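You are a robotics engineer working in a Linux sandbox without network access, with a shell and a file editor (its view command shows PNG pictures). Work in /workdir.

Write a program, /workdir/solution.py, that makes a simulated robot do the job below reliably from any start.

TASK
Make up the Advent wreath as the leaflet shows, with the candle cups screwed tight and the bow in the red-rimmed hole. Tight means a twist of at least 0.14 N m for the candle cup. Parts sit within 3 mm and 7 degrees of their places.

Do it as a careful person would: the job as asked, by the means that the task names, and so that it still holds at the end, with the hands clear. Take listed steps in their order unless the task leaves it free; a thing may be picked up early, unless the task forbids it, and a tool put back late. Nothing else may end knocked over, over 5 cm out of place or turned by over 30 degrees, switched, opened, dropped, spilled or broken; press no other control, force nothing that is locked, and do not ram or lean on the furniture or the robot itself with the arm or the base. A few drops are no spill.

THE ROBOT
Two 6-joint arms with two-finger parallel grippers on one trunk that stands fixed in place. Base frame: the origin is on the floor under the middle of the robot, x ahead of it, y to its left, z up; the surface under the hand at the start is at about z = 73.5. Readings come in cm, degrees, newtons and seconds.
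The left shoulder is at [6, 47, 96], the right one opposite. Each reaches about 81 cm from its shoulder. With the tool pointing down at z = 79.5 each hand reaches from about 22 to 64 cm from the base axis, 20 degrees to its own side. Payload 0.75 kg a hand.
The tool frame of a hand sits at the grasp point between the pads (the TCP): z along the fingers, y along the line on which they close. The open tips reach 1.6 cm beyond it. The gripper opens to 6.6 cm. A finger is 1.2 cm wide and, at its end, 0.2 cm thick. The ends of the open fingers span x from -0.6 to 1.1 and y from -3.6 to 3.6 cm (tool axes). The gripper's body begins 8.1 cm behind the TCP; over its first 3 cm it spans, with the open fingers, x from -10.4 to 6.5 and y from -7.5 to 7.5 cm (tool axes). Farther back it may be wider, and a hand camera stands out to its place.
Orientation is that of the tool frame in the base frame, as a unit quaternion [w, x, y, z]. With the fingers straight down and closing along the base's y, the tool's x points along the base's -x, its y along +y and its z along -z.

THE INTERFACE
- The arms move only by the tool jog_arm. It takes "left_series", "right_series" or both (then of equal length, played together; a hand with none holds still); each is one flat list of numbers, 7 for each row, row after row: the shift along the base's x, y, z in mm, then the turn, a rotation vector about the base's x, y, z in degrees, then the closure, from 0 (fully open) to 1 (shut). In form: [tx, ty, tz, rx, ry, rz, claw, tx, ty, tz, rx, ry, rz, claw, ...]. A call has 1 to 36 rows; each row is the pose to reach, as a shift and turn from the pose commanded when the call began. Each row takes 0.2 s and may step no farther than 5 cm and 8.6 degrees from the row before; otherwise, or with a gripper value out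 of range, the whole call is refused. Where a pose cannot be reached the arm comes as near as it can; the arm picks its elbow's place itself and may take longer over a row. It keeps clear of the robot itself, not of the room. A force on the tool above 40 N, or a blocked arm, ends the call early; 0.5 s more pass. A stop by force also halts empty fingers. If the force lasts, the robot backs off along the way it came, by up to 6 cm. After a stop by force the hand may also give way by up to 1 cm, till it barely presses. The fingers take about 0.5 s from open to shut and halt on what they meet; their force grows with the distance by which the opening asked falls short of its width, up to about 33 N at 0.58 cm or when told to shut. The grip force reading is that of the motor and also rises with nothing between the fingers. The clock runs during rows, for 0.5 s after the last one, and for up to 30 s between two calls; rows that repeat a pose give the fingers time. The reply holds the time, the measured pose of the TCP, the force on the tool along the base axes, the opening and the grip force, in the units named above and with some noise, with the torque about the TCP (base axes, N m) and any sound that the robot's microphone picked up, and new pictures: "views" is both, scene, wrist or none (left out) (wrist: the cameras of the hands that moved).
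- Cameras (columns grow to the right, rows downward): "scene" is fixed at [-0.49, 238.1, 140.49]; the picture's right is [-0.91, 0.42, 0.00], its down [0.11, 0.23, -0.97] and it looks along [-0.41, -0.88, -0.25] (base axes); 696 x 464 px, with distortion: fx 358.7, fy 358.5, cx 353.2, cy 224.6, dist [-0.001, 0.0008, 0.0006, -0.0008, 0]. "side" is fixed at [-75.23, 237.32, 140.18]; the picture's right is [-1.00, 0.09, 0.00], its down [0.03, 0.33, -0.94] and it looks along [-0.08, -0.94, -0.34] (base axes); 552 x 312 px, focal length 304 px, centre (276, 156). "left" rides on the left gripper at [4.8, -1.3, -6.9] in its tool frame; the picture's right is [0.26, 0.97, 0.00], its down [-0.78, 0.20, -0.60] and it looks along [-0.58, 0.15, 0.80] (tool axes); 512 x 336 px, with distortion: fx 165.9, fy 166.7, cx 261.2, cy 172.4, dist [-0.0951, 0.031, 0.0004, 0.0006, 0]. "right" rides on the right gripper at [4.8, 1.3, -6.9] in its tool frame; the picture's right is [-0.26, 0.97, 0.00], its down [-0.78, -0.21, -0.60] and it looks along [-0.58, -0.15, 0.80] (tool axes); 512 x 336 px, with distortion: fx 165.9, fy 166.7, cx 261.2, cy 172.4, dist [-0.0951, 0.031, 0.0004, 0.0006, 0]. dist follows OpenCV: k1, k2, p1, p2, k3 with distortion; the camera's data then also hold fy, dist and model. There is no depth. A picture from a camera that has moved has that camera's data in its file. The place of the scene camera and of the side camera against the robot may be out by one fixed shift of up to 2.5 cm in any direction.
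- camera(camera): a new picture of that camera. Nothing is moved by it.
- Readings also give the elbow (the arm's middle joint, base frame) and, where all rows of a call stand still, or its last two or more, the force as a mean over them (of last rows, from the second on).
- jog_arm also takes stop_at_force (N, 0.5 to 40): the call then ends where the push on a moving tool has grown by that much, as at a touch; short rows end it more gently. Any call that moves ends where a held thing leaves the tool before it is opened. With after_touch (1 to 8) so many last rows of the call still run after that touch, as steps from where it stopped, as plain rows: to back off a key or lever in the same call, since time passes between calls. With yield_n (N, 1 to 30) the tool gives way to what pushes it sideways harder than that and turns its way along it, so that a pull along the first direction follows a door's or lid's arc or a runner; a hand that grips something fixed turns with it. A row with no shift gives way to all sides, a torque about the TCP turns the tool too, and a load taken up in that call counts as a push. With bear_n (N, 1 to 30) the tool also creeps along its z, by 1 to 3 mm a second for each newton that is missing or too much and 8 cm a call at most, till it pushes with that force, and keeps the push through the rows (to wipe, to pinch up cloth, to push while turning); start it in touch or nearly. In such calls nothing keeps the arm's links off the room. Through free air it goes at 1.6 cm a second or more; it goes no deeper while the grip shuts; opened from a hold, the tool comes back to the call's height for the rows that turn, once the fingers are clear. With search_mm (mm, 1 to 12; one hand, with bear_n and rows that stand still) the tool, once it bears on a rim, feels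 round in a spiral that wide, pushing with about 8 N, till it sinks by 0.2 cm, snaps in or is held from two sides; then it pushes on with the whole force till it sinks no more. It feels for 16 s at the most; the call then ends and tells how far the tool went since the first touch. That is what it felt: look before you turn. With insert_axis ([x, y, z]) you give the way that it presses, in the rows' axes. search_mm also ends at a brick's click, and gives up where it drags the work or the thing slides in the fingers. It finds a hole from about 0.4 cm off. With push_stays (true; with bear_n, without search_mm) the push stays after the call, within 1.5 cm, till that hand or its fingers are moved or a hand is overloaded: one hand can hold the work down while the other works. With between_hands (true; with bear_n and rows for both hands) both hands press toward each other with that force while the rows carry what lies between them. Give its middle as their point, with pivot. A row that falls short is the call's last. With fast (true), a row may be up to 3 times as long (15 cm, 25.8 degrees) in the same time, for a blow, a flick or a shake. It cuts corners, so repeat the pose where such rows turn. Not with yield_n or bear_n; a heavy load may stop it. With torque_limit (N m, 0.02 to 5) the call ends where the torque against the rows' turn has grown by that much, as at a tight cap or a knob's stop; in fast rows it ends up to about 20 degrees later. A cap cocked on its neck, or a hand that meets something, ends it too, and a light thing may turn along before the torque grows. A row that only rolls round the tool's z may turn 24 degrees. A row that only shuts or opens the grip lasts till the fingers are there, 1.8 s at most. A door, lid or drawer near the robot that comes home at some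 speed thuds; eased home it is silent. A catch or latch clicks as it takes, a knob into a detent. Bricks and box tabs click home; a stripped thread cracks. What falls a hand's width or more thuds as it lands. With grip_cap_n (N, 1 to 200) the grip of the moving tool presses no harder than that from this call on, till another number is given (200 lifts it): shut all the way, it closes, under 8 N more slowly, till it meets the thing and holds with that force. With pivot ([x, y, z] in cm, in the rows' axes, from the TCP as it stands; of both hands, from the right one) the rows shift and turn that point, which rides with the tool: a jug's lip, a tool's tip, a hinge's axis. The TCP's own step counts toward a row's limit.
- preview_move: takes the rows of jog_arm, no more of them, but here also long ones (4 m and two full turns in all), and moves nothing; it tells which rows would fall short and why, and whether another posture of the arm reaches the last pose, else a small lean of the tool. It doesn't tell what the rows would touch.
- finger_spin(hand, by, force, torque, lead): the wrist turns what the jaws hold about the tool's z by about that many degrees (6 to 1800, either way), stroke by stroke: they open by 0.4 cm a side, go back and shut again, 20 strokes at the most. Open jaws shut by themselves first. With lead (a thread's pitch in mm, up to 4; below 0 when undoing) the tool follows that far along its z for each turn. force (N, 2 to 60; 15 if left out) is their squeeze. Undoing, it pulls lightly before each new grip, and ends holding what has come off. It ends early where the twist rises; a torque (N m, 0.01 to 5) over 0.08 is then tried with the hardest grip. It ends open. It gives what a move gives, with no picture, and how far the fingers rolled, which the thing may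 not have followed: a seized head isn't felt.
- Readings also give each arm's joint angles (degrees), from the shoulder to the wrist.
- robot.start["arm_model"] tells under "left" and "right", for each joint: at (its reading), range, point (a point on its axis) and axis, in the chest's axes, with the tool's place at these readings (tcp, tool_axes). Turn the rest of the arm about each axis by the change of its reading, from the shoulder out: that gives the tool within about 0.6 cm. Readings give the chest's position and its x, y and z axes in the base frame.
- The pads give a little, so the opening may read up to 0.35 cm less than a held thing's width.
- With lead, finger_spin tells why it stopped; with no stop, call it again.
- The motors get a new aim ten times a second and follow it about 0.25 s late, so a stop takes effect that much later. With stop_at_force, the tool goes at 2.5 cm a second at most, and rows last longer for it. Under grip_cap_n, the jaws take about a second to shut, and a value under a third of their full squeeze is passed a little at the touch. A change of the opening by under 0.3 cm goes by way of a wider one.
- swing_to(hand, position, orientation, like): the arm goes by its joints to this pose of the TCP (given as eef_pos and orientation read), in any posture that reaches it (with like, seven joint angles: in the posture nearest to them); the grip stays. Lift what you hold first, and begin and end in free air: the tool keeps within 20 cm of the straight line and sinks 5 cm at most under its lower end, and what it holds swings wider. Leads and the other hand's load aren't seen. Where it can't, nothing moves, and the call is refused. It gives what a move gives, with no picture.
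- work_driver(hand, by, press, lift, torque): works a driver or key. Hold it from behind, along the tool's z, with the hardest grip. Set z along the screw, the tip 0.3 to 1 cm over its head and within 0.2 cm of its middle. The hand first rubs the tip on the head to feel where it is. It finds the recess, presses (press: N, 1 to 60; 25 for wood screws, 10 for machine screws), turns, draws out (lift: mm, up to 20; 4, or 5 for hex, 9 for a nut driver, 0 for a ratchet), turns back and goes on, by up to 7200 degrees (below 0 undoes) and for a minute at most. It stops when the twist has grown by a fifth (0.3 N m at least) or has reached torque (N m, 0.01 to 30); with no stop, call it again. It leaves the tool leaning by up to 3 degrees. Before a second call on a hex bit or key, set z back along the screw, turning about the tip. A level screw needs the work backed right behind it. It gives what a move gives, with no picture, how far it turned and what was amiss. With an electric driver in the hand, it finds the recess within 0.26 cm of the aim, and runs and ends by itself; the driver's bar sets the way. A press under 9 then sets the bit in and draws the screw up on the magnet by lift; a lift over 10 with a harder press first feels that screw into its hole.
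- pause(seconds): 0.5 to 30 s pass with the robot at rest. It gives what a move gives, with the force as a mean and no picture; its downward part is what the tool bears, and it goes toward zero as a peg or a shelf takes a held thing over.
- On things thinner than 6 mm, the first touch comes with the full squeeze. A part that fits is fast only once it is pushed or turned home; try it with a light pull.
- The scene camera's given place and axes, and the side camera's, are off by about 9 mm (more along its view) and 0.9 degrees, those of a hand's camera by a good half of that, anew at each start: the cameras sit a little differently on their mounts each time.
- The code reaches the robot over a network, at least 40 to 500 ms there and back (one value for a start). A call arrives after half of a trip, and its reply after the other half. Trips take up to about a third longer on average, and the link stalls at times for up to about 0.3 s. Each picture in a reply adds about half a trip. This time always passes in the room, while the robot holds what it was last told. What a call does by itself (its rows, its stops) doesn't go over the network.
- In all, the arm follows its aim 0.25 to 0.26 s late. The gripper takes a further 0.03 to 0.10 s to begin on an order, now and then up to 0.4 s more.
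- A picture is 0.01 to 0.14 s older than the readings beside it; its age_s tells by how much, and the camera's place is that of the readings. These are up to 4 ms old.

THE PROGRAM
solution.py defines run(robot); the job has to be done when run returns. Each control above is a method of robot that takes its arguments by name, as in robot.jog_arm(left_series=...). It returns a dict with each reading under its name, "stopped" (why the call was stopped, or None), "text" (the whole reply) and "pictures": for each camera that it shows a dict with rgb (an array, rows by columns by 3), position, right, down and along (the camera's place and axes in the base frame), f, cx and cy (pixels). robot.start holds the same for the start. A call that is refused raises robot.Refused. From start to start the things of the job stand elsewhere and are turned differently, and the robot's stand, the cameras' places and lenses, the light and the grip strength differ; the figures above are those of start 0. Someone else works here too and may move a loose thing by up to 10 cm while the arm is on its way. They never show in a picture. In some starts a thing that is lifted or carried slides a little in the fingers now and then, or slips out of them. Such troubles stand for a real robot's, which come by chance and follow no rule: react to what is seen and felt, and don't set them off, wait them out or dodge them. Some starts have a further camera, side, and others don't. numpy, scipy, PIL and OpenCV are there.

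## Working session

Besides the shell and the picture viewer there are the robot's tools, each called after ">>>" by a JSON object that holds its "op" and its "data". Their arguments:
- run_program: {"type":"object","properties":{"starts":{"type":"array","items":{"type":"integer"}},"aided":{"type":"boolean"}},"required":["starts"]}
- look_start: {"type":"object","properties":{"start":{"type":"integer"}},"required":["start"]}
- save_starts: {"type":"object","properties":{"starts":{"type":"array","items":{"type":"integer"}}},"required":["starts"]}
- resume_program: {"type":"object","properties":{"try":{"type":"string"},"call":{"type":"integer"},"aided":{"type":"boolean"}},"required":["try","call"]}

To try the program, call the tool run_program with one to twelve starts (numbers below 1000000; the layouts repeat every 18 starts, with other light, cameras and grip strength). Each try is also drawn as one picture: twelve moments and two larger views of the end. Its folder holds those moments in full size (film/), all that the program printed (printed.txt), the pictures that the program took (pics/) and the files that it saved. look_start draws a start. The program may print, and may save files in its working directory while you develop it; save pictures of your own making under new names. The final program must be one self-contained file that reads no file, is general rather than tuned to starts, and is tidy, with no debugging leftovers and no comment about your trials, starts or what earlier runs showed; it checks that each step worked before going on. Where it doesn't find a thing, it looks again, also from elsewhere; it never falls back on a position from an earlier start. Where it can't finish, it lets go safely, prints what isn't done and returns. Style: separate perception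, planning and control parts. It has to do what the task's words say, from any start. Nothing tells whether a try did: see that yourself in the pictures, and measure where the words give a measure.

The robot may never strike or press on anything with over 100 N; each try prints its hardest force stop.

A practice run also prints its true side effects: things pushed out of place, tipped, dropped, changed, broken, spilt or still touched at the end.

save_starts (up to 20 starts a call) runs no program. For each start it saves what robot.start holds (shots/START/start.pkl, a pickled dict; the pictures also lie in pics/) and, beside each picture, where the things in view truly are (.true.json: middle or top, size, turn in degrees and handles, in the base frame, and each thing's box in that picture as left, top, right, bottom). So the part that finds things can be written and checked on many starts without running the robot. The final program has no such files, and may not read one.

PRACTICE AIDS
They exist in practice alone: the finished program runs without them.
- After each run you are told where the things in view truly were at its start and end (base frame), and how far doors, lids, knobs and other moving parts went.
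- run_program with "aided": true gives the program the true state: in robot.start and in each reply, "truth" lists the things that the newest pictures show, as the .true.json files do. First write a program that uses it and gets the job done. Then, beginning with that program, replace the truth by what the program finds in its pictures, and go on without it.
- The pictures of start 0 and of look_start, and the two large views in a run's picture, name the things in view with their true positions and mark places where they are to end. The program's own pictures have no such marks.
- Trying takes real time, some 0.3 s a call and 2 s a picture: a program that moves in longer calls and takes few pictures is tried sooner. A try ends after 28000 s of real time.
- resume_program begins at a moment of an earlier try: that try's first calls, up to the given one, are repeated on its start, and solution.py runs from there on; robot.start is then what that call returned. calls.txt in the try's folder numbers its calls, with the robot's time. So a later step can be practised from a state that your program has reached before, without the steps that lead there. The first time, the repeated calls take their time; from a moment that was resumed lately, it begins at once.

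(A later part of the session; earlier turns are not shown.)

```bash
cd /workdir; ls; ls dev src runs | head -120; wc -l src/* dev/x3.py dev/tr.py solution.py
```

```text
dev
pics
runs
shots
solution.py
src
start0
view
dev:
build.py
cache.py
cal1.py
cal2.py
cal3.py
cal4.py
cal5.py
calls.py
e1.py
e2.py
e3.py
e4.py
e5.py
e6.py
e7.py
e8.py
e9.py
fake.py
fr.py
kin.py
kp.py
lib0.py
lst.py
mont.py
plan0.py
rec.py
rep.py
sheet.py
sol.py
t1.py
t2.py
tr.py
viz.py
x1.py
x2.py
x3.py

runs:
002_start1
003_start0
004_start0
004_start1
004_start2
005_start2
006_start0
007_start0
008_start0
009_start0
010_start0
011_start0
012_start1
012_start10
012_start16
012_start17
012_start2
012_start4
013_start1
014_start1
015_start15
016_start15
017_start15
018_start15
019_start15
020_start3
021_start0
021_start1
021_start2
021_start3
021_start4

src:
10_geometry.py
20_shapes.py
30_calibration.py
40_perception.py
45_world.py
50_planning.py
60_control.py
70_task.py
   227 src/10_geometry.py
   172 src/20_shapes.py
   234 src/30_calibration.py
   297 src/40_perception.py
   110 src/45_world.py
   296 src/50_planning.py
   273 src/60_control.py
   411 src/70_task.py
    45 dev/x3.py
    42 dev/tr.py
  2108 solution.py
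  4215 total
```

```bash
cd /workdir; cat src/60_control.py
```

```text
# ======================================================================
# Control: moving the arms in true coordinates
# ======================================================================

class Trouble(Exception):
    """Something went otherwise than planned, and the step has to begin afresh."""


class Arms:
    """Turns true joint paths into rows, allowing for zero errors, sag and the joints' dead band."""

    SAG = np.array([0.17, 0.15])
    DEAD_BAND = np.array([0.27, 0.12, 0.38, 0.12, 0.12, 0.25])
    LOADED_BAND = 0.085
    ROWS = 36

    def __init__(self, robot, kinematics, calibration):
        self.robot, self.kinematics, self.calibration = robot, kinematics, calibration
        self.reply = robot.start
        self.aim = {side: self.reading(side) - self.sag(side, self.reading(side)) for side in SIDES}
        self.claw = dict.fromkeys(SIDES, 0.0)
        self.held = dict.fromkeys(SIDES)

    def reading(self, side):
        """Joint readings, sharpened by the finer reading of the tool's place."""
        q = np.array(self.reply[side + "_joint angles"], float)[Kinematics.MOVING]
        place, _, pivots, spins = self.kinematics[side].chain(q)
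        jacobian = np.cross(spins, place - pivots).T * RAD
        miss = np.array(self.reply[side + "_eef_pos"]) - place
        return q + jacobian.T @ np.linalg.solve(jacobian @ jacobian.T + 0.1 * np.eye(3), miss)

    def joints(self, side):
        q = self.reading(side)
        return q + self.calibration.joint_error(side, q)

    def pose(self, side):
        return self.kinematics[side].forward(self.joints(side))

    def gap(self, side):
        return self.reply[side + "_finger_gap"]

    def force(self, side):
        return np.array(self.reply[side + "_wrist_force"])

    def sag(self, side, q):
        return np.r_[0, self.SAG * self.kinematics[side].load(q), 0, 0, 0]

    def dead_band(self, side, q):
        return self.DEAD_BAND + np.r_[0, self.LOADED_BAND * abs(self.kinematics[side].load(q)[0]), 0, 0, 0, 0]

    def resync(self, side):
        """Bring the idea of the commanded joints within the dead band of where the arm rests."""
        q = self.reading(side)
        rest, room = q - self.sag(side, q), self.dead_band(side, q) + 0.1
        self.aim[side] = np.clip(self.aim[side], rest - room, rest + room)

    def views(self):
        pictures = self.reply["pictures"]
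        return {side: self.calibration.adopt(View(pictures[side], side, self.reading(side), self.gap(side)))
                for side in SIDES if side in pictures}

    def look(self, sides):
        """Pictures from some hands, once they stand still."""
        still = {side + "_series": 2 * ([0.0] * 6 + [self.claw[side]]) for side in sides}
        self.reply = self.robot.jog_arm(**still, views="wrist")
        return self.views()

    def commands(self, side, path):
        """Commanded joints that bring the true joints along a path."""
        q = self.reading(side)
        play = self.aim[side] - q + self.sag(side, q)
        commands = []
        for true in path:
            wanted = true - self.calibration.joint_error(side, true)
            step = wanted - q
            share = np.clip(np.abs(step) / 0.08, 0, 1)
            play = play + share * (np.sign(step) * self.dead_band(side, wanted) - play)
            q = wanted
            commands.append(q - self.sag(side, q) + play)
        return commands

    def subdivide(self, side, commands, pace):
        """Add commands in between so that no row is longer than the pace allows."""
        forward = self.kinematics[side].forward
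        dense, previous = [], self.aim[side]
        for q in commands:
            fine = np.linspace(previous, q, 2 + int(np.abs(q - previous).max() / 2))
            poses = [forward(point) for point in fine]
            cost = np.cumsum([0] + [max(norm(b[0] - a[0]) / 4.5, norm(turn_vector(b[1] @ a[1].T)) / 7.8,
                                        np.abs(fine[1] - fine[0]).max() / 10) / pace
                                    for a, b in zip(poses, poses[1:])]) + 1e-6 * np.arange(len(fine))
            shares = np.interp(np.linspace(0, cost[-1], 1 + int(np.ceil(cost[-1])))[1:], cost,
                               np.linspace(0, 1, len(fine)))
            dense += [previous + share * (q - previous) for share in shares]
            previous = q
        return dense

    def follow(self, side, path, pace=1.0, settle=1, picture=False, learn=0.5, **options):
        """Run a true joint path; in free air, learn from where it ends. Returns False if it was stopped."""
        forward = self.kinematics[side].forward
        commands = self.subdivide(side, self.commands(side, path), pace)
        commands += commands[-1:] * settle
        for first in range(0, len(commands), self.ROWS):
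            chunk = commands[first:first + self.ROWS]
            origin, axes = forward(self.aim[side])
            series = [float(value) for place, turned in map(forward, chunk)
                      for value in (*(10 * (place - origin)), *turn_vector(turned @ axes.T), self.claw[side])]
            if picture and first + self.ROWS >= len(commands):
                options["views"] = "wrist"
            self.reply = self.robot.jog_arm(**{side + "_series": series}, **options)
            self.aim[side] = chunk[-1]
            if self.reply["stopped"]:
                self.resync(side)
                return False
        self.aim[side] = self.aim[side] - learn * np.clip(path[-1] - self.joints(side), -1.5, 1.5)
        return True

    def line(self, side, place, axes=None, step=1.5):
        """True joint path along a straight line from the present pose, or None if it leaves the reach."""
        origin, start = self.pose(side)
        spin = np.zeros(3) if axes is None else turn_vector(axes @ start.T)
        count = int(np.ceil(max(norm(place - origin) / step, norm(spin) / 6, 1e-3)))
        path, previous = [], self.joints(side)
        for share in np.arange(1, count + 1) / count:
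            previous = self.kinematics[side].inverse(origin + share * (place - origin), turn(share * spin) @ start,
                                                     previous)
            if previous is None:
                return None
            path.append(previous)
        return path

    def point(self, side, local):
        place, axes = self.pose(side)
        return place + axes @ local

    def nudge(self, side, shift=(0, 0, 0), spin=(0, 0, 0), rows=1, hold=0, **options):
        """Plain rows from the commanded pose, for work in contact."""
        shift, spin = np.asarray(shift, float), np.asarray(spin, float)
        shares = np.minimum(np.arange(1, rows + hold + 1) / rows, 1)
        series = [float(value) for share in shares for value in (*(10 * share * shift), *(share * spin),
                                                                  self.claw[side])]
        place, axes = self.kinematics[side].forward(self.aim[side])
        aim = self.kinematics[side].inverse(place + shift, turn(spin) @ axes, self.aim[side])
        if aim is not None:
            self.aim[side] = aim
        self.reply = self.robot.jog_arm(**{side + "_series": series}, **options)
        if self.reply["stopped"] or "bear_n" in options:
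            self.resync(side)
        return self.reply

    def set_gap(self, side, gap, hold=1, **options):
        self.claw[side] = float(np.clip(1 - gap / OPEN, 0, 1))
        return self.nudge(side, hold=hold, **options)

    def slide(self, side, shift, pace=0.4, **options):
        """Shift the tool along a straight line. Returns False if it can't or was stopped."""
        path = self.line(side, self.pose(side)[0] + shift)
        return path is not None and self.follow(side, path, pace, **options)

    def lower(self, side, local, depth, lag):
        """Go down in small steps till a point has sunk by a depth or trails its command by a lag. Returns how far."""
        start, asked, sunk = self.point(side, local)[2], 0.0, 0.0
        while sunk < depth and asked - sunk < lag:
            self.nudge(side, -0.25 * UP, rows=2)
            asked, sunk = asked + 0.25, start - self.point(side, local)[2]
            trace("      lower", asked, round(sunk, 2), self.point(side, local), self.force(side), self.gap(side))  # dev
        return sunk


class Plumb:
    """Lands a held part's foot on a spot. Each joint always arrives from one side, so errors repeat and are learnt."""

    BACK_OFF = np.array([0.5, 0.4, 0.5, 0.7, 0.5, 0.7])

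    def __init__(self, arms, side, axes):
        self.arms, self.side, self.axes = arms, side, axes
        self.error, self.rehearsals = np.zeros(3), 0
        place, _, pivots, spins = arms.kinematics[side].chain(arms.joints(side))
        rising = np.linalg.solve(np.vstack([np.cross(spins, place - pivots).T, spins.T]), np.r_[UP, 0, 0, 0])
        self.back_off = np.copysign(self.BACK_OFF, rising)

    def foot(self):
        return self.arms.point(self.side, self.arms.held[self.side].foot)

    def down(self, goal, run):
        """Postures that bring the foot straight down onto a goal."""
        place, q = goal - self.error - self.axes @ self.arms.held[self.side].foot, self.arms.joints(self.side)
        path = [self.arms.kinematics[self.side].inverse(place + height * UP, self.axes, q)
                for height in np.linspace(run, 0, 1 + int(np.ceil(run / 0.3)))]
        if any(posture is None for posture in path):
            raise Trouble("out of reach")
        return path

    def land(self, goal, run):
        """Rise, back off and come down the last run to a goal. Returns how far from it the foot ends."""
        arms, side = self.arms, self.side
        rise = arms.line(side, arms.pose(side)[0] + max(goal[2] + run - self.foot()[2], 0.1) * UP, step=0.7) or []
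        path = self.down(goal, run)
        if not arms.follow(side, rise + 2 * [path[0] + self.back_off] + path, learn=0):
            raise Trouble(arms.reply["stopped"])
        return self.foot() - goal

    def rehearse(self, goal, run):
        miss = self.land(goal, run)
        self.rehearsals += 1
        self.error += miss * max(0.6, 1 / self.rehearsals)
        return miss

    def press(self, depth):
        """Go on down by a depth. Returns how far the foot followed."""
        before = self.foot()
        self.arms.nudge(self.side, -depth * UP, rows=int(np.ceil(depth / 0.2)), hold=1)
        return before[2] - self.foot()[2]


class Screwing:
    """Turns a cup clockwise stroke by stroke, learning to keep the fingers on its axis."""

    RUN_IN, RISE, PUSH = 8.0, 0.5, 0.2

    def __init__(self, arms, side, pivot, local, span):
        self.arms, self.side, self.pivot, self.local = arms, side, pivot, local
        self.axes = arms.pose(side)[1]
        self.ends = np.array([span[0], span[1] - self.RUN_IN])
        self.errors = np.zeros((2, 3))

    def angle(self):
        return turn_vector(self.arms.pose(self.side)[1] @ self.axes.T)[2]

    def miss(self):
        return self.arms.point(self.side, self.local) - self.pivot

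    def path(self, angles, heights, step):
        """Postures through some angles and heights."""
        stations = np.r_[0, np.cumsum(np.maximum(np.ceil(np.abs(np.diff(angles)) / step), 1))]
        path, q = [], self.arms.joints(self.side)
        for station in np.arange(stations[-1]) + 1:
            angle, height = np.interp(station, stations, angles), np.interp(station, stations, heights)
            error = [np.interp(angle, self.ends, column) for column in self.errors.T]
            axes = about_z(angle) @ self.axes
            q = self.arms.kinematics[self.side].inverse(self.pivot + height * UP - error - axes @ self.local, axes, q)
            if q is None:
                raise Trouble("out of reach")
            path.append(q)
        return path

    def wind_back(self):
        """Let go, swing back, and grip anew."""
        arms, side, start = self.arms, self.side, self.ends[1]
        arms.set_gap(side, opening("cup"), hold=0)
        for _ in range(3):
            now = self.angle()
            path = self.path([now, now, start + self.RUN_IN, start], [0, self.RISE, self.RISE, 0], 7.5)
            path.insert(-2, path[-3])
            if not arms.follow(side, path, learn=0):
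                raise Trouble(arms.reply["stopped"])
            miss = self.miss()
            self.errors += 0.8 * miss
            trace("      back", miss, arms.force(side))  # dev
            if norm(miss) < 0.2:
                break
        arms.set_gap(side, 0, hold=0)

    def turn(self, torque, most=360.0, step=4.0):
        """One stroke. Returns how far it turned, and whether the twist ended it."""
        arms, side, start = self.arms, self.side, self.angle()
        path = self.path([start, max(self.ends[0], start - most)], [-self.PUSH / 2, -self.PUSH], step)
        ran = arms.follow(side, path, settle=0, learn=0, torque_limit=torque)
        if ran and most > 90:
            self.errors[0, :2] += 0.6 * self.miss()[:2]
        return start - self.angle(), not ran
```

```bash
cd /workdir; cat src/70_task.py
```

```text
# ======================================================================
# The job
# ======================================================================

TABLE = 73.5
# The leaflet's steps in their order, as sites and the parts that go there; far sites come before near ones.
STEPS = [(8, "cup"), (5, "cup"), (12, "cup"), (1, "cup"), (0, "bow"),
         (9, "cone"), (11, "cone"), (4, "cone"), (2, "cone"), (7, "gold"), (6, "gold"), (10, "red"), (3, "red"),
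         (8, "purple"), (5, "purple"), (12, "pink"), (1, "purple")]
KIT = collections.Counter(kind for _, kind in STEPS)
OUTWARD = {"left": 1, "right": -1}


class Job:
    def __init__(self, robot):
        self.kinematics = {side: Kinematics(robot.start, side) for side in SIDES}
        self.calibration = Calibration(self.kinematics, TABLE)
        self.arms = Arms(robot, self.kinematics, self.calibration)
        self.troubles = Trouble, robot.Refused
        self.homes = {side: self.kinematics[side].inverse([28, 36 * OUTWARD[side], TABLE + 29], tool_axes(0))
                      for side in SIDES}
        self.world = self.planner = None
        self.white = {}

    # ---- Getting about

    def travel(self, side, goal, picture=False):
        """Go to a posture round whatever is in the way."""
        route = self.planner.route(side, goal)
        if route is None:
            raise Trouble("no way to move the %s arm" % side)
        pace = 1.0 if self.arms.held[side] is None else 0.7
        for leg, posture in enumerate(route, 1):
            last = leg == len(route)
            if not self.arms.follow(side, [posture], pace, settle=2 * last, picture=picture and last):
                raise Trouble(self.arms.reply["stopped"])
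        trace("    travel", side, len(route), goal.round(), (self.arms.joints(side) - goal).round(1))  # dev
        if np.abs(self.arms.joints(side) - goal).max() > 6:
            raise Trouble("the %s arm fell short" % side)
        self.check_grip(side)

    def reach(self, side, place, axes, picture=False):
        goal = self.planner.joints(side, place, axes)
        if np.isnan(goal).any():
            raise Trouble("out of reach")
        self.travel(side, goal, picture)

    def slide(self, side, shift, pace=0.4, **options):
        if not self.arms.slide(side, shift, pace, **options):
            raise Trouble(self.arms.reply["stopped"] or "out of reach")
        self.check_grip(side)

    def park(self, side):
        if np.abs(self.arms.joints(side) - self.homes[side]).max() > 5:
            self.travel(side, self.homes[side])

    def check_grip(self, side):
        held = self.arms.held[side]
        if held is not None and self.arms.gap(side) < 0.55 * width_of(held.kind):
            raise Trouble("the %s slipped out" % held.kind)

    # ---- Looking

    def seen(self, views):
        """Views with their material maps, and with the other hand's fingers masked."""
        return {side: covered(prepared(view, self.white[side]),
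                              finger_hulls(*self.arms.pose(other(side)), self.arms.gap(other(side))))
                for side, view in views.items()}

    def look_from(self, side, posture):
        if posture is None:
            raise Trouble("nowhere to look from")
        self.arms.claw[side] = 0.9
        self.travel(side, posture, picture=True)
        return self.seen(self.arms.views())[side]

    def calibrate(self):
        """Find the wreath, and learn each arm's errors by looking at its marks from many sides."""
        arms, calibration = self.arms, self.calibration
        views = list(arms.views().values())
        for view in views:
            calibration.observe(view)

        def glance(side, place, axes):
            posture = self.kinematics[side].inverse(place, axes)
            if posture is not None and arms.follow(side, [posture], settle=2, picture=True):
                views.append(arms.views()[side])
                calibration.observe(views[-1])

        for side, out in OUTWARD.items():
            arms.follow(other(side), [self.homes[other(side)]])
            arms.claw[side] = 0.6
            for x, y, azimuth in itertools.product((34, 40), (5, -8, 18), (0, -50)):
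                if not calibration.found:
                    glance(side, [x, out * y, TABLE + 30], tool_axes(out * azimuth))
            for x, y, z, azimuth, lean, roll in (
                    (-5, 8, 20.5, 0, 0, 0), (-5, 8, 18.5, -110, 0, 0), (-7, 3, 15.5, 45, 0, 0), (-10, 4, 12.5, -30, 20, 0),
                    (-2, -1, 14.5, -50, 28, 0), (-6, 14, 16.5, 0, 0, -25), (-12, 14, 17.5, 0, 0, 18)):
                if calibration.found:
                    glance(side, calibration.values[:3] + [x, out * y, z],
                           about_z(out * azimuth) @ about(0, out * roll) @ tool_axes(0, lean))
        arms.follow("right", [self.homes["right"]])
        if not calibration.found:
            raise Trouble("the wreath is not to be seen")
        self.world = World(calibration)
        self.planner = Planner(arms, self.world)
        middle = self.world.centre - World.RIM * UP
        self.white = {side: board_chroma([view for view in views if view.side == side], middle) for side in SIDES}
        return [prepared(calibration.locate(view), self.white[view.side]) for view in views]

    def scan(self, centre=None, radius=0.0):
        """Views that together show the whole table, or what lies round a centre, from at least two sides."""
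        world = self.world
        points = world.level(1.0)[::14, ::14].reshape(-1, 3)
        reaches = np.array([norm((points - self.kinematics[side].shoulder)[:, :2]) for side in SIDES])
        wanted = (reaches.min(axis=0) < 74) & (world.fixed_distance(points + 4 * UP) > 0)
        if centre is not None:
            wanted &= norm((points - centre)[:, :2]) < radius
        views = []
        for index, side in enumerate(SIDES):
            mine = points[wanted & (reaches.argmin(axis=0) == index)]
            need = np.full(len(mine), 2.6)
            self.park(other(side))
            for _ in range(12):
                if need.sum() < max(0.15 * len(mine), 8):
                    break
                posture, shown, gain = self.planner.survey_pose(side, mine, need)
                if gain < 4:
                    break
                views.append(self.look_from(side, posture))
                need = np.maximum(need - shown, 0)
        return views

    def missing(self):
        known = self.world.parts() + [held for held in self.arms.held.values() if held is not None]
        return KIT - collections.Counter(part.kind for part in known)

    def survey(self, views):
        views = views + self.scan()
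        self.world.map_leaflet(views)
        self.world.loose = detect(views, self.world, KIT, self.world.area)
        self.world.map_ground(views)
        trace("survey", len(views), self.missing(), keep=(views, copy.deepcopy(self.world)))  # dev

    def search(self, centre=None, radius=14.0):
        """Look for the parts that aren't accounted for, round a centre or everywhere."""
        views = self.scan(centre, radius)
        if views:
            self.world.loose += detect(views, self.world, self.missing(), self.world.area)
        trace("search", centre, len(views), self.missing(), keep=(views, copy.deepcopy(self.world)))  # dev

    def inspect(self, side, part):
        """A part's pose from two close views."""
        views = []

        def dislike(sights):
            apart = sum(4 * ramp(angle_between(sights, view.place - part.centre), 60, 15) for view in views)
            return apart + ((angle_between(sights, UP) - (55 if part.kind in CANDLES else 35)) / 18) ** 2

        self.park(other(side))
        for _ in range(2):
            views.append(self.look_from(side, self.planner.vantage(side, part.centre, 13 + part.shape.middle, dislike, (part,))))
        found = fit_resting(part.kind, views, part.centre, self.world)
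        trace("  inspect", part.kind, found.centre, found.centre - part.centre, round(found.tilt), round(found.quality, 2), keep=(views, found))  # dev
        self.world.loose.remove(part)
        if found.quality < 0.28 or any(rival.distance(found.centre) < 0 for rival in self.world.parts()):
            self.search(part.centre)
            raise Trouble("the %s is no longer there" % part.kind)
        self.world.loose.append(found)
        return found

    def find_wreath(self):
        """Measure anew where the wreath lies."""
        world = self.world
        views = self.scan(world.centre, 20)
        world.centre = ring_centre(views, world)
        for slide, twist in ((0.6, 30), (0.6, 4)):
            shift, turned = fit_wreath(views, world, slide, twist)
            world.centre, world.yaw = world.centre + shift, world.yaw + turned
        trace("  wreath", world.centre, world.yaw)  # dev

    # ---- Taking and leaving parts

    def take(self, site, kind):
        """Pick up a part for a site. Returns the move that it was gripped for."""
        arms, world = self.arms, self.world
        if not any(part.kind == kind for part in world.loose):
            self.search()
        move = self.plan(site, [part for part in world.loose if part.kind == kind])
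        move = self.plan(site, [self.inspect(move.side, move.part)])
        side, part, (place, axes) = move.side, move.part, move.pose
        trace("  move", side, round(move.cost, 1), move.grip.centre, move.grip.axis, move.goal and move.goal.centre)  # dev
        self.park(other(side))
        arms.claw[side] = 1 - opening(kind) / OPEN
        self.reach(side, place + STAND_OFF * way_out(axes), axes, picture=True)
        view = self.seen(arms.views())[side]
        shift, fits = offset_of(part, view, 0.7)
        trace("  pregrasp", shift, round(fits, 2), keep=([view], part.moved(shift, np.eye(3))))  # dev
        if fits < 0.15:
            raise Trouble("the %s has moved" % kind)
        place = place + shift * [1, 1, 0.5]
        for back in (1.8, 0.0):
            self.slide(side, place + back * way_out(axes) - arms.pose(side)[0], 0.3, learn=0.8 * (back > 0))
        trace("  at", arms.pose(side)[0] - place, arms.force(side))  # dev
        arms.set_gap(side, 0, hold=3, grip_cap_n=HANDLING[kind].squeeze)
        trace("  gap", arms.gap(side), arms.reply[side + "_grasp_force"])  # dev
        if not 0.7 < arms.gap(side) / width_of(kind) < 1.2:
            raise Trouble("the fingers missed the %s" % kind)
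        world.loose.remove(part)
        arms.held[side] = move.grip
        self.slide(side, 5 * UP, 0.25)
        return move

    def plan(self, site, parts):
        for self.planner.leeway in (0.15, 0.5, 1.0):
            move = self.planner.next_move(site, parts) if parts else None
            if move is not None:
                return move
        raise Trouble("no part within reach")

    def let_go(self, side):
        """Open the fingers and draw them away."""
        arms = self.arms
        arms.set_gap(side, min(arms.gap(side) + 1.2, OPEN), hold=2)
        arms.held[side] = None
        arms.resync(side)
        self.slide(side, STAND_OFF * way_out(arms.pose(side)[1]), 0.3)

    def put_down(self, side, rest):
        """Set the held part on the board."""
        arms, world = self.arms, self.world
        tool = arms.pose(side)
        views = list(self.seen(arms.look([side])).values())
        found = fit_held(arms.held[side].moved(*tool), views, tool, 0.6)
        trace("  in hand", found.within(*tool).centre - arms.held[side].centre, angle_between(found.within(*tool).axis, arms.held[side].axis), round(found.quality, 2), keep=(views, found))  # dev
        if found.quality > 0.3 and found.kind in PICKS:
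            arms.held[side] = found.within(*tool)
        held = arms.held[side]
        for lift in (0.0, 0.4, 0.8, 1.5):
            (cost,), (place,), (axes,) = self.planner.best_poses(side, rest.moved(lift * UP, np.eye(3)), [held])
            if np.isfinite(cost):
                break
        else:
            raise Trouble("no way to put the %s down" % held.kind)
        self.reach(side, place + 4 * UP, axes)
        self.slide(side, place + 0.9 * UP - arms.pose(side)[0], 0.3, learn=0)
        arms.lower(side, np.zeros(3), 2.2 + lift, 0.3)
        part = held.moved(*arms.pose(side))
        world.loose.append(Part(part.kind, np.r_[part.centre[:2], rest.centre[2]], rest.axis))
        self.let_go(side)

    # ---- Fitting parts to the wreath

    def track(self, views, slide=1.2, twist=4.0):
        """Follow the wreath, which slides on the board when it is worked on."""
        shift, turned = fit_wreath(views, self.world, slide, twist)
        self.world.centre, self.world.yaw = self.world.centre + shift, self.world.yaw + turned

    def sightings(self, side, site, part):
        """Both hands' views, lined up on a site, and how far the site lies from where it was thought to be."""
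        views = self.seen(self.arms.look(SIDES))
        own, far = views[side], views[other(side)]
        masked = [covered(view, part.hull(0.12)) for view in (own, far)]
        self.track(masked)
        target = self.world.topmost(site)
        shifts, fits = zip(*(offset_of(target, view, 0.5) for view in masked))
        trace("    site", shifts[0], shifts[1], np.round(fits, 2), self.world.centre, self.world.yaw, keep=([own, far], target, part, shifts, self.arms.pose(side)))  # dev
        if min(fits) < 0.2:
            return None, None
        sight, far_sight = (unit(target.centre - view.place) for view in (own, far))
        across = np.vstack([basis(far_sight), UP])
        offset = shifts[0] + sight * np.linalg.lstsq(
            across @ sight[:, None], across @ (shifts[1] - shifts[0]) - [0, 0, shifts[1][2]], rcond=None)[0]
        far.place = far.place + basis(far_sight).T @ basis(far_sight) @ (offset - shifts[1])
        return [own, far], offset

    def measure(self, side, site, spread):
        """Measure the held part against its site. Returns the site's offset, as this hand's readings have it."""
        arms = self.arms
        expected = arms.held[side].moved(*arms.pose(side))
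        views, offset = self.sightings(side, site, expected)
        if views is None:
            raise Trouble("the site is not where it was")
        found = fit_held(expected, views, views[0].tool, spread)
        trace("    held", "foot", found.foot - expected.foot, "tilt", round(found.tilt, 1), "q", round(found.quality, 2), "offset", offset, keep=(views, found))  # dev
        if found.quality < 0.2:
            raise Trouble("the %s sits askew in the fingers" % found.kind)
        arms.held[side] = found.within(*views[0].tool)
        return offset

    def hover(self, side, site, offset, like=None):
        """Bring the held part upright over its site. Returns the plumb that lowers it from there."""
        held = self.arms.held[side]
        (cost,), _, (axes,) = self.planner.seating(side, site, [held], like)
        if not np.isfinite(cost):
            raise Trouble("the %s can't be put in as it is held" % held.kind)
        self.reach(side, self.lookout(site, held, axes) + offset + 0.6 * UP - axes @ held.foot, axes)
        return Plumb(self.arms, side, axes)

    def lookout(self, site, held, axes):
        """Where a part's foot waits so that its own hand's camera sees the site."""
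        aside = 2.0 * unit(axes @ (held.foot - CAMERA) * [1, 1, 0]) * (held.kind == "cup")
        return self.mouth(site, held.kind) + 1.4 * UP + aside

    def mouth(self, site, kind):
        return self.world.seat(site, kind).foot + HANDLING[kind].depth * UP

    def watch(self, side, site):
        """Post the other hand where it sees the site and the held part's foot from a second side."""
        arms = self.arms
        target = self.mouth(site, arms.held[side].kind) + 0.5 * UP
        place, axes = arms.pose(side)
        own = azimuth_of(place + axes @ CAMERA - target)

        def dislike(sights):
            return ((angle_between(sights, UP) - 58) / 11) ** 2 + 4 * np.cos((azimuth_of(sights) - own) * RAD) ** 2

        posture = self.planner.vantage(other(side), target, 14, dislike)
        if posture is None:
            raise Trouble("nowhere to watch from")
        arms.claw[other(side)] = 0.9
        self.travel(other(side), posture)

    def line_up(self, side, site, plumb, offset, spread):
        """Hold the part upright over its site and measure both. Returns the plumb and the site's offset."""
        arms = self.arms
        for _ in range(5):
            plumb.rehearse(self.lookout(site, arms.held[side], plumb.axes) + offset, 0.6)
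            offset, spread = self.measure(side, site, spread), 0.4
            if angle_between(plumb.axes @ arms.held[side].axis, UP) < 3.0:
                return plumb, offset
            plumb = self.hover(side, site, offset, plumb.axes)
        raise Trouble("the %s won't stay upright in the fingers" % arms.held[side].kind)

    def seat(self, side, site):
        """Put the held part into its site and let go of it."""
        kind = self.arms.held[side].kind
        plumb, offset = self.hover(side, site, 0), 0
        self.watch(side, site)
        for attempt in range(12):
            plumb, offset = self.line_up(side, site, plumb, offset, 0.4 if attempt else 0.8)
            mouth = self.mouth(site, kind) + offset
            if self.enter(plumb, mouth):
                break
        else:
            raise Trouble("the %s won't go in" % kind)
        if kind == "cup":
            self.screw(side, mouth)
        self.let_go(side)
        return self.confirm(side, site, kind)

    def enter(self, plumb, mouth):
        """Lower a part into its mouth; False if it stands on the rim."""
        for _ in range(3):
            miss = plumb.rehearse(mouth + 0.25 * UP, 1.5)
            trace("    dry", 10 * miss)  # dev
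            if norm(miss) < 0.1:
                break
        miss = plumb.land(mouth - 0.3 * UP, 2.05)
        followed = plumb.press(0.25)
        trace("    peck", 10 * miss, 10 * followed, 10 * (plumb.foot() - mouth))  # dev
        return plumb.foot()[2] < mouth[2] - 0.4

    def screw(self, side, mouth):
        pass

    def confirm(self, side, site, kind):
        """Look whether a part sits in its place."""
        seat = self.world.seat(site, kind)
        views = list(self.seen(self.arms.look(SIDES)).values())
        found, _ = fit(kind, views, seat.centre + scatter(0.4), unit(UP + scatter(0.15)),
                       lambda centres, axes: -norm(centres - seat.centre) ** 2)
        trace("  confirm", found.centre - seat.centre, round(found.tilt, 1), round(found.quality, 2), keep=(views, found))  # dev
        self.world.seated.setdefault(site, []).append(kind)
        return True

    def recover(self):
        """After trouble: bring both arms to a known state, with nothing in the fingers."""
        arms = self.arms
        for side in SIDES:
            arms.resync(side)
            place = arms.pose(side)[0]
            if arms.claw[side] == 1 or place[2] < self.world.board + 8:
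                arms.set_gap(side, min(arms.gap(side) + 1.2, OPEN), hold=2)
                arms.slide(side, STAND_OFF * way_out(arms.pose(side)[1]), 0.3)
            arms.held[side] = None

    def fill(self, site, kind):
        for _ in range(5):
            try:
                trace("STEP", site, kind)  # dev
                move = self.take(site, kind)
                if move.goal is not None:
                    self.put_down(move.side, move.goal)
                elif self.seat(move.side, site):
                    return True
            except self.troubles as trouble:
                trace("  TROUBLE", trouble)  # dev
                self.recover()
        return False

    def make_up(self):
        self.survey(self.calibrate())
        for site, kind in STEPS:
            self.fill(site, kind)


def run(robot):
    Job(robot).make_up()
```

```bash
cd /workdir; cat dev/x3.py; cat dev/tr.py
```

```text
def picks(job,steps,count=14):
    arms=job.arms; job.survey(job.calibrate())
    def seat(self,side,site):
        kind=arms.held[side].kind; plumb,offset=self.hover(side,site,0),0; self.watch(side,site); rng=np.random.default_rng(START)
        for k in range(count+12):
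            plumb,offset=self.line_up(side,site,plumb,offset,0.4 if k else 0.8); mouth=self.mouth(site,kind)+offset
            d=heading(rng.uniform(0,360))*[0,0.12,0,0.2][k%4]*(k<count); dry=[]
            for _ in range(3):
                dry.append(10*plumb.rehearse(mouth+d+0.25*UP,1.5))
                if norm(dry[-1])<1: break
            F0=arms.force(side); plumb.land(mouth+d-0.3*UP,2.05); own=frame(UP,plumb.axes[:,1]); a=10*(plumb.foot()-mouth)@own; F1=arms.force(side)
            plumb.press(0.25); b=10*(plumb.foot()-mouth)@own; F2=arms.force(side)
            trace('PECK',kind,'aim',10*d@own,'dry',len(dry),dry[-1]@own,'a',a,'b',b,'Fz',np.array([F0[2],F1[2],F2[2]]))
            if k>=count and b[2]<-4: break
        for j in range(9):
            f=plumb.press(0.3); trace('    in',10*(plumb.foot()-mouth)@own,arms.force(side),said(arms.reply))
            if f<0.1 and plumb.foot()[2]<mouth[2]-1.5 and j>6: break
        arms.look([other(side)]); name={'gold':'gold','red':'red b'}.get(kind,kind); trace('    true',true_of(name,mouth),true_of('ring',mouth))
        plumb.press(0.4); trace('    in',10*(plumb.foot()-mouth)@own,arms.force(side),said(arms.reply))
        arms.slide(side,0.8*UP,0.1,learn=0);arms.look([other(side)]); trace('    pulled',10*(plumb.foot()-mouth)@own,arms.force(side),true_of(name,mouth),true_of('ring',mouth))
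        arms.slide(side,-0.9*UP,0.1,learn=0)
        self.let_go(side); r=self.confirm(side,site,kind); trace('    true',true_of(name,mouth)); return r
    Job.seat=seat
    for site,kind in steps: job.fill(site,kind)
def cups(job,sites,then=()):
    arms=job.arms; job.survey(job.calibrate())
    def screw(self,side,mouth):
        held=arms.held[side]; grips,_=grips_for('cup',True); g=min(grips,key=lambda g:angle_between(g.axis,held.axis))
        local=np.array([0,0,1.0]); height=(local-g.foot)@g.axis; pivot=arms.point(side,held.foot); pivot[2]=mouth[2]-0.5+height
        span=self.planner.sweep(side,pivot,local,arms.pose(side)[1]); S=Screwing(arms,side,pivot,local,span); trace('    span',span,'lean',angle_between(g.axis,-UP),height,S.miss(),arms.joints(side))
        def st(tag):
            T=arms.reply[side+'_wrist_torque']; F=arms.force(side); m=S.miss(); arms.look([other(side)]); trace('    ',tag,m,F,T,arms.gap(side),true_of('cup',mouth),true_of('ring',mouth))
        st('start'); total=0
        for k in range(22):
            S.wind_back(); gap=arms.gap(side); a,stop=S.turn(0.12); total+=a; st('turned %d %d %s'%(a,total,stop))
            if stop: break
        for k in range(6):
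            if S.angle()<S.ends[0]+8: S.wind_back()
            arms.follow(side,S.path([S.angle(),S.angle()-3],[-0.1,-0.1],1.5),settle=3,learn=0); st('more %.1f'%S.angle())
    Job.screw=screw
    for site in sites: job.fill(site,'cup')
    for site,kind in then: job.fill(site,kind)
def exp(job):
    {3:lambda j:cups(j,[1]),1:lambda j:cups(j,[12]),2:lambda j:cups(j,[5]),4:lambda j:cups(j,[8]),
     5:lambda j:picks(j,[(0,'bow')]),6:lambda j:picks(j,[(9,'cone')]),7:lambda j:picks(j,[(7,'gold')]),8:lambda j:picks(j,[(10,'red')]),9:lambda j:picks(j,[(2,'cone')])}[START](job)

import os as _os, pickle as _pk, traceback as _tb, time as _time
np.set_printoptions(precision=2,suppress=True,linewidth=220)
_LOG=open('dev.log','w'); _KEEP=open('keep.pkl','wb'); _R=[None]; _N=[0]
def _plain(x):
    if isinstance(x,View):
        d={k:v for k,v in x.__dict__.items() if k not in('maps','rgb','clear')}; d['png']=cv2.imencode('.png',x.rgb)[1]; d['clearpng']=cv2.imencode('.png',x.clear)[1]; return ('View',d)
    if isinstance(x,Part): return ('Part',(x.kind,x.centre,x.axis,x.quality))
    if isinstance(x,World): return ('World',{k:_plain(v) for k,v in x.__dict__.items() if k!='cells'})
    if isinstance(x,(list,tuple)): return [_plain(v) for v in x]
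    return x
def trace(*a,keep=None):
    tag=''
    if keep is not None:
        tag='#%d'%_N[0]; _N[0]+=1; _pk.dump((a[0].strip(),_plain(keep),_R[0].job.white,_R[0].truth),_KEEP); _KEEP.flush()
    print('[%d]'%_R[0].n,*[('%.2f'%x if isinstance(x,float) else x) for x in a],tag,file=_LOG,flush=True)
class Rec:
    def __init__(s,robot):
        s._r=robot; s.start=robot.start; s.Refused=robot.Refused; s.n=0; s.truth=None; s.pics=0; s.log=open('calls.pkl','wb')
    def __getattr__(s,n):
        f=getattr(s._r,n)
        def g(**kw):
            s.n+=1; t0=_time.time(); r=f(**kw); r['wall']=_time.time()-t0; s.pics+=len(r.get('pictures') or ())
            if r.get('pictures') and r.get('truth'): s.truth=r['truth']
            _pk.dump((s.n,n,kw,{k:v for k,v in r.items() if k not in('pictures','truth')}),s.log)
            if r.get('stopped') or 'sound' in r['text'] or 'short' in r['text']: trace('      !!',said(r))
            return r
        return g
def true_of(name,near):
    T=_R[0].truth or []; T=T['things'] if isinstance(T,dict) else T
    t=[x for x in T if name in x['name']]
    if not t: return None
    x=min(t,key=lambda x:norm(np.array(x['centre'])-near)); return x['centre'],x['yaw'],x['tilt']
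START=int(_os.getcwd().split('start')[-1]) if 'start' in _os.getcwd() else -1
def said(r): return ' / '.join(l for l in r['text'].split('\n') if not l.startswith(('left_','right_','chest','time','left joints','right joints','truth')))[:400]
def exp(job): job.make_up()
def run(robot):
    _R[0]=robot=Rec(robot); t0=_time.time()
    try:
        robot.job=job=Job(robot); exp(job)
    except Exception: trace(_tb.format_exc()); print(_tb.format_exc()[-200:])
    trace('END calls',robot.n,'pics',robot.pics,'wall',round(_time.time()-t0),'cpu',round(_time.process_time())); robot.log.close()
```

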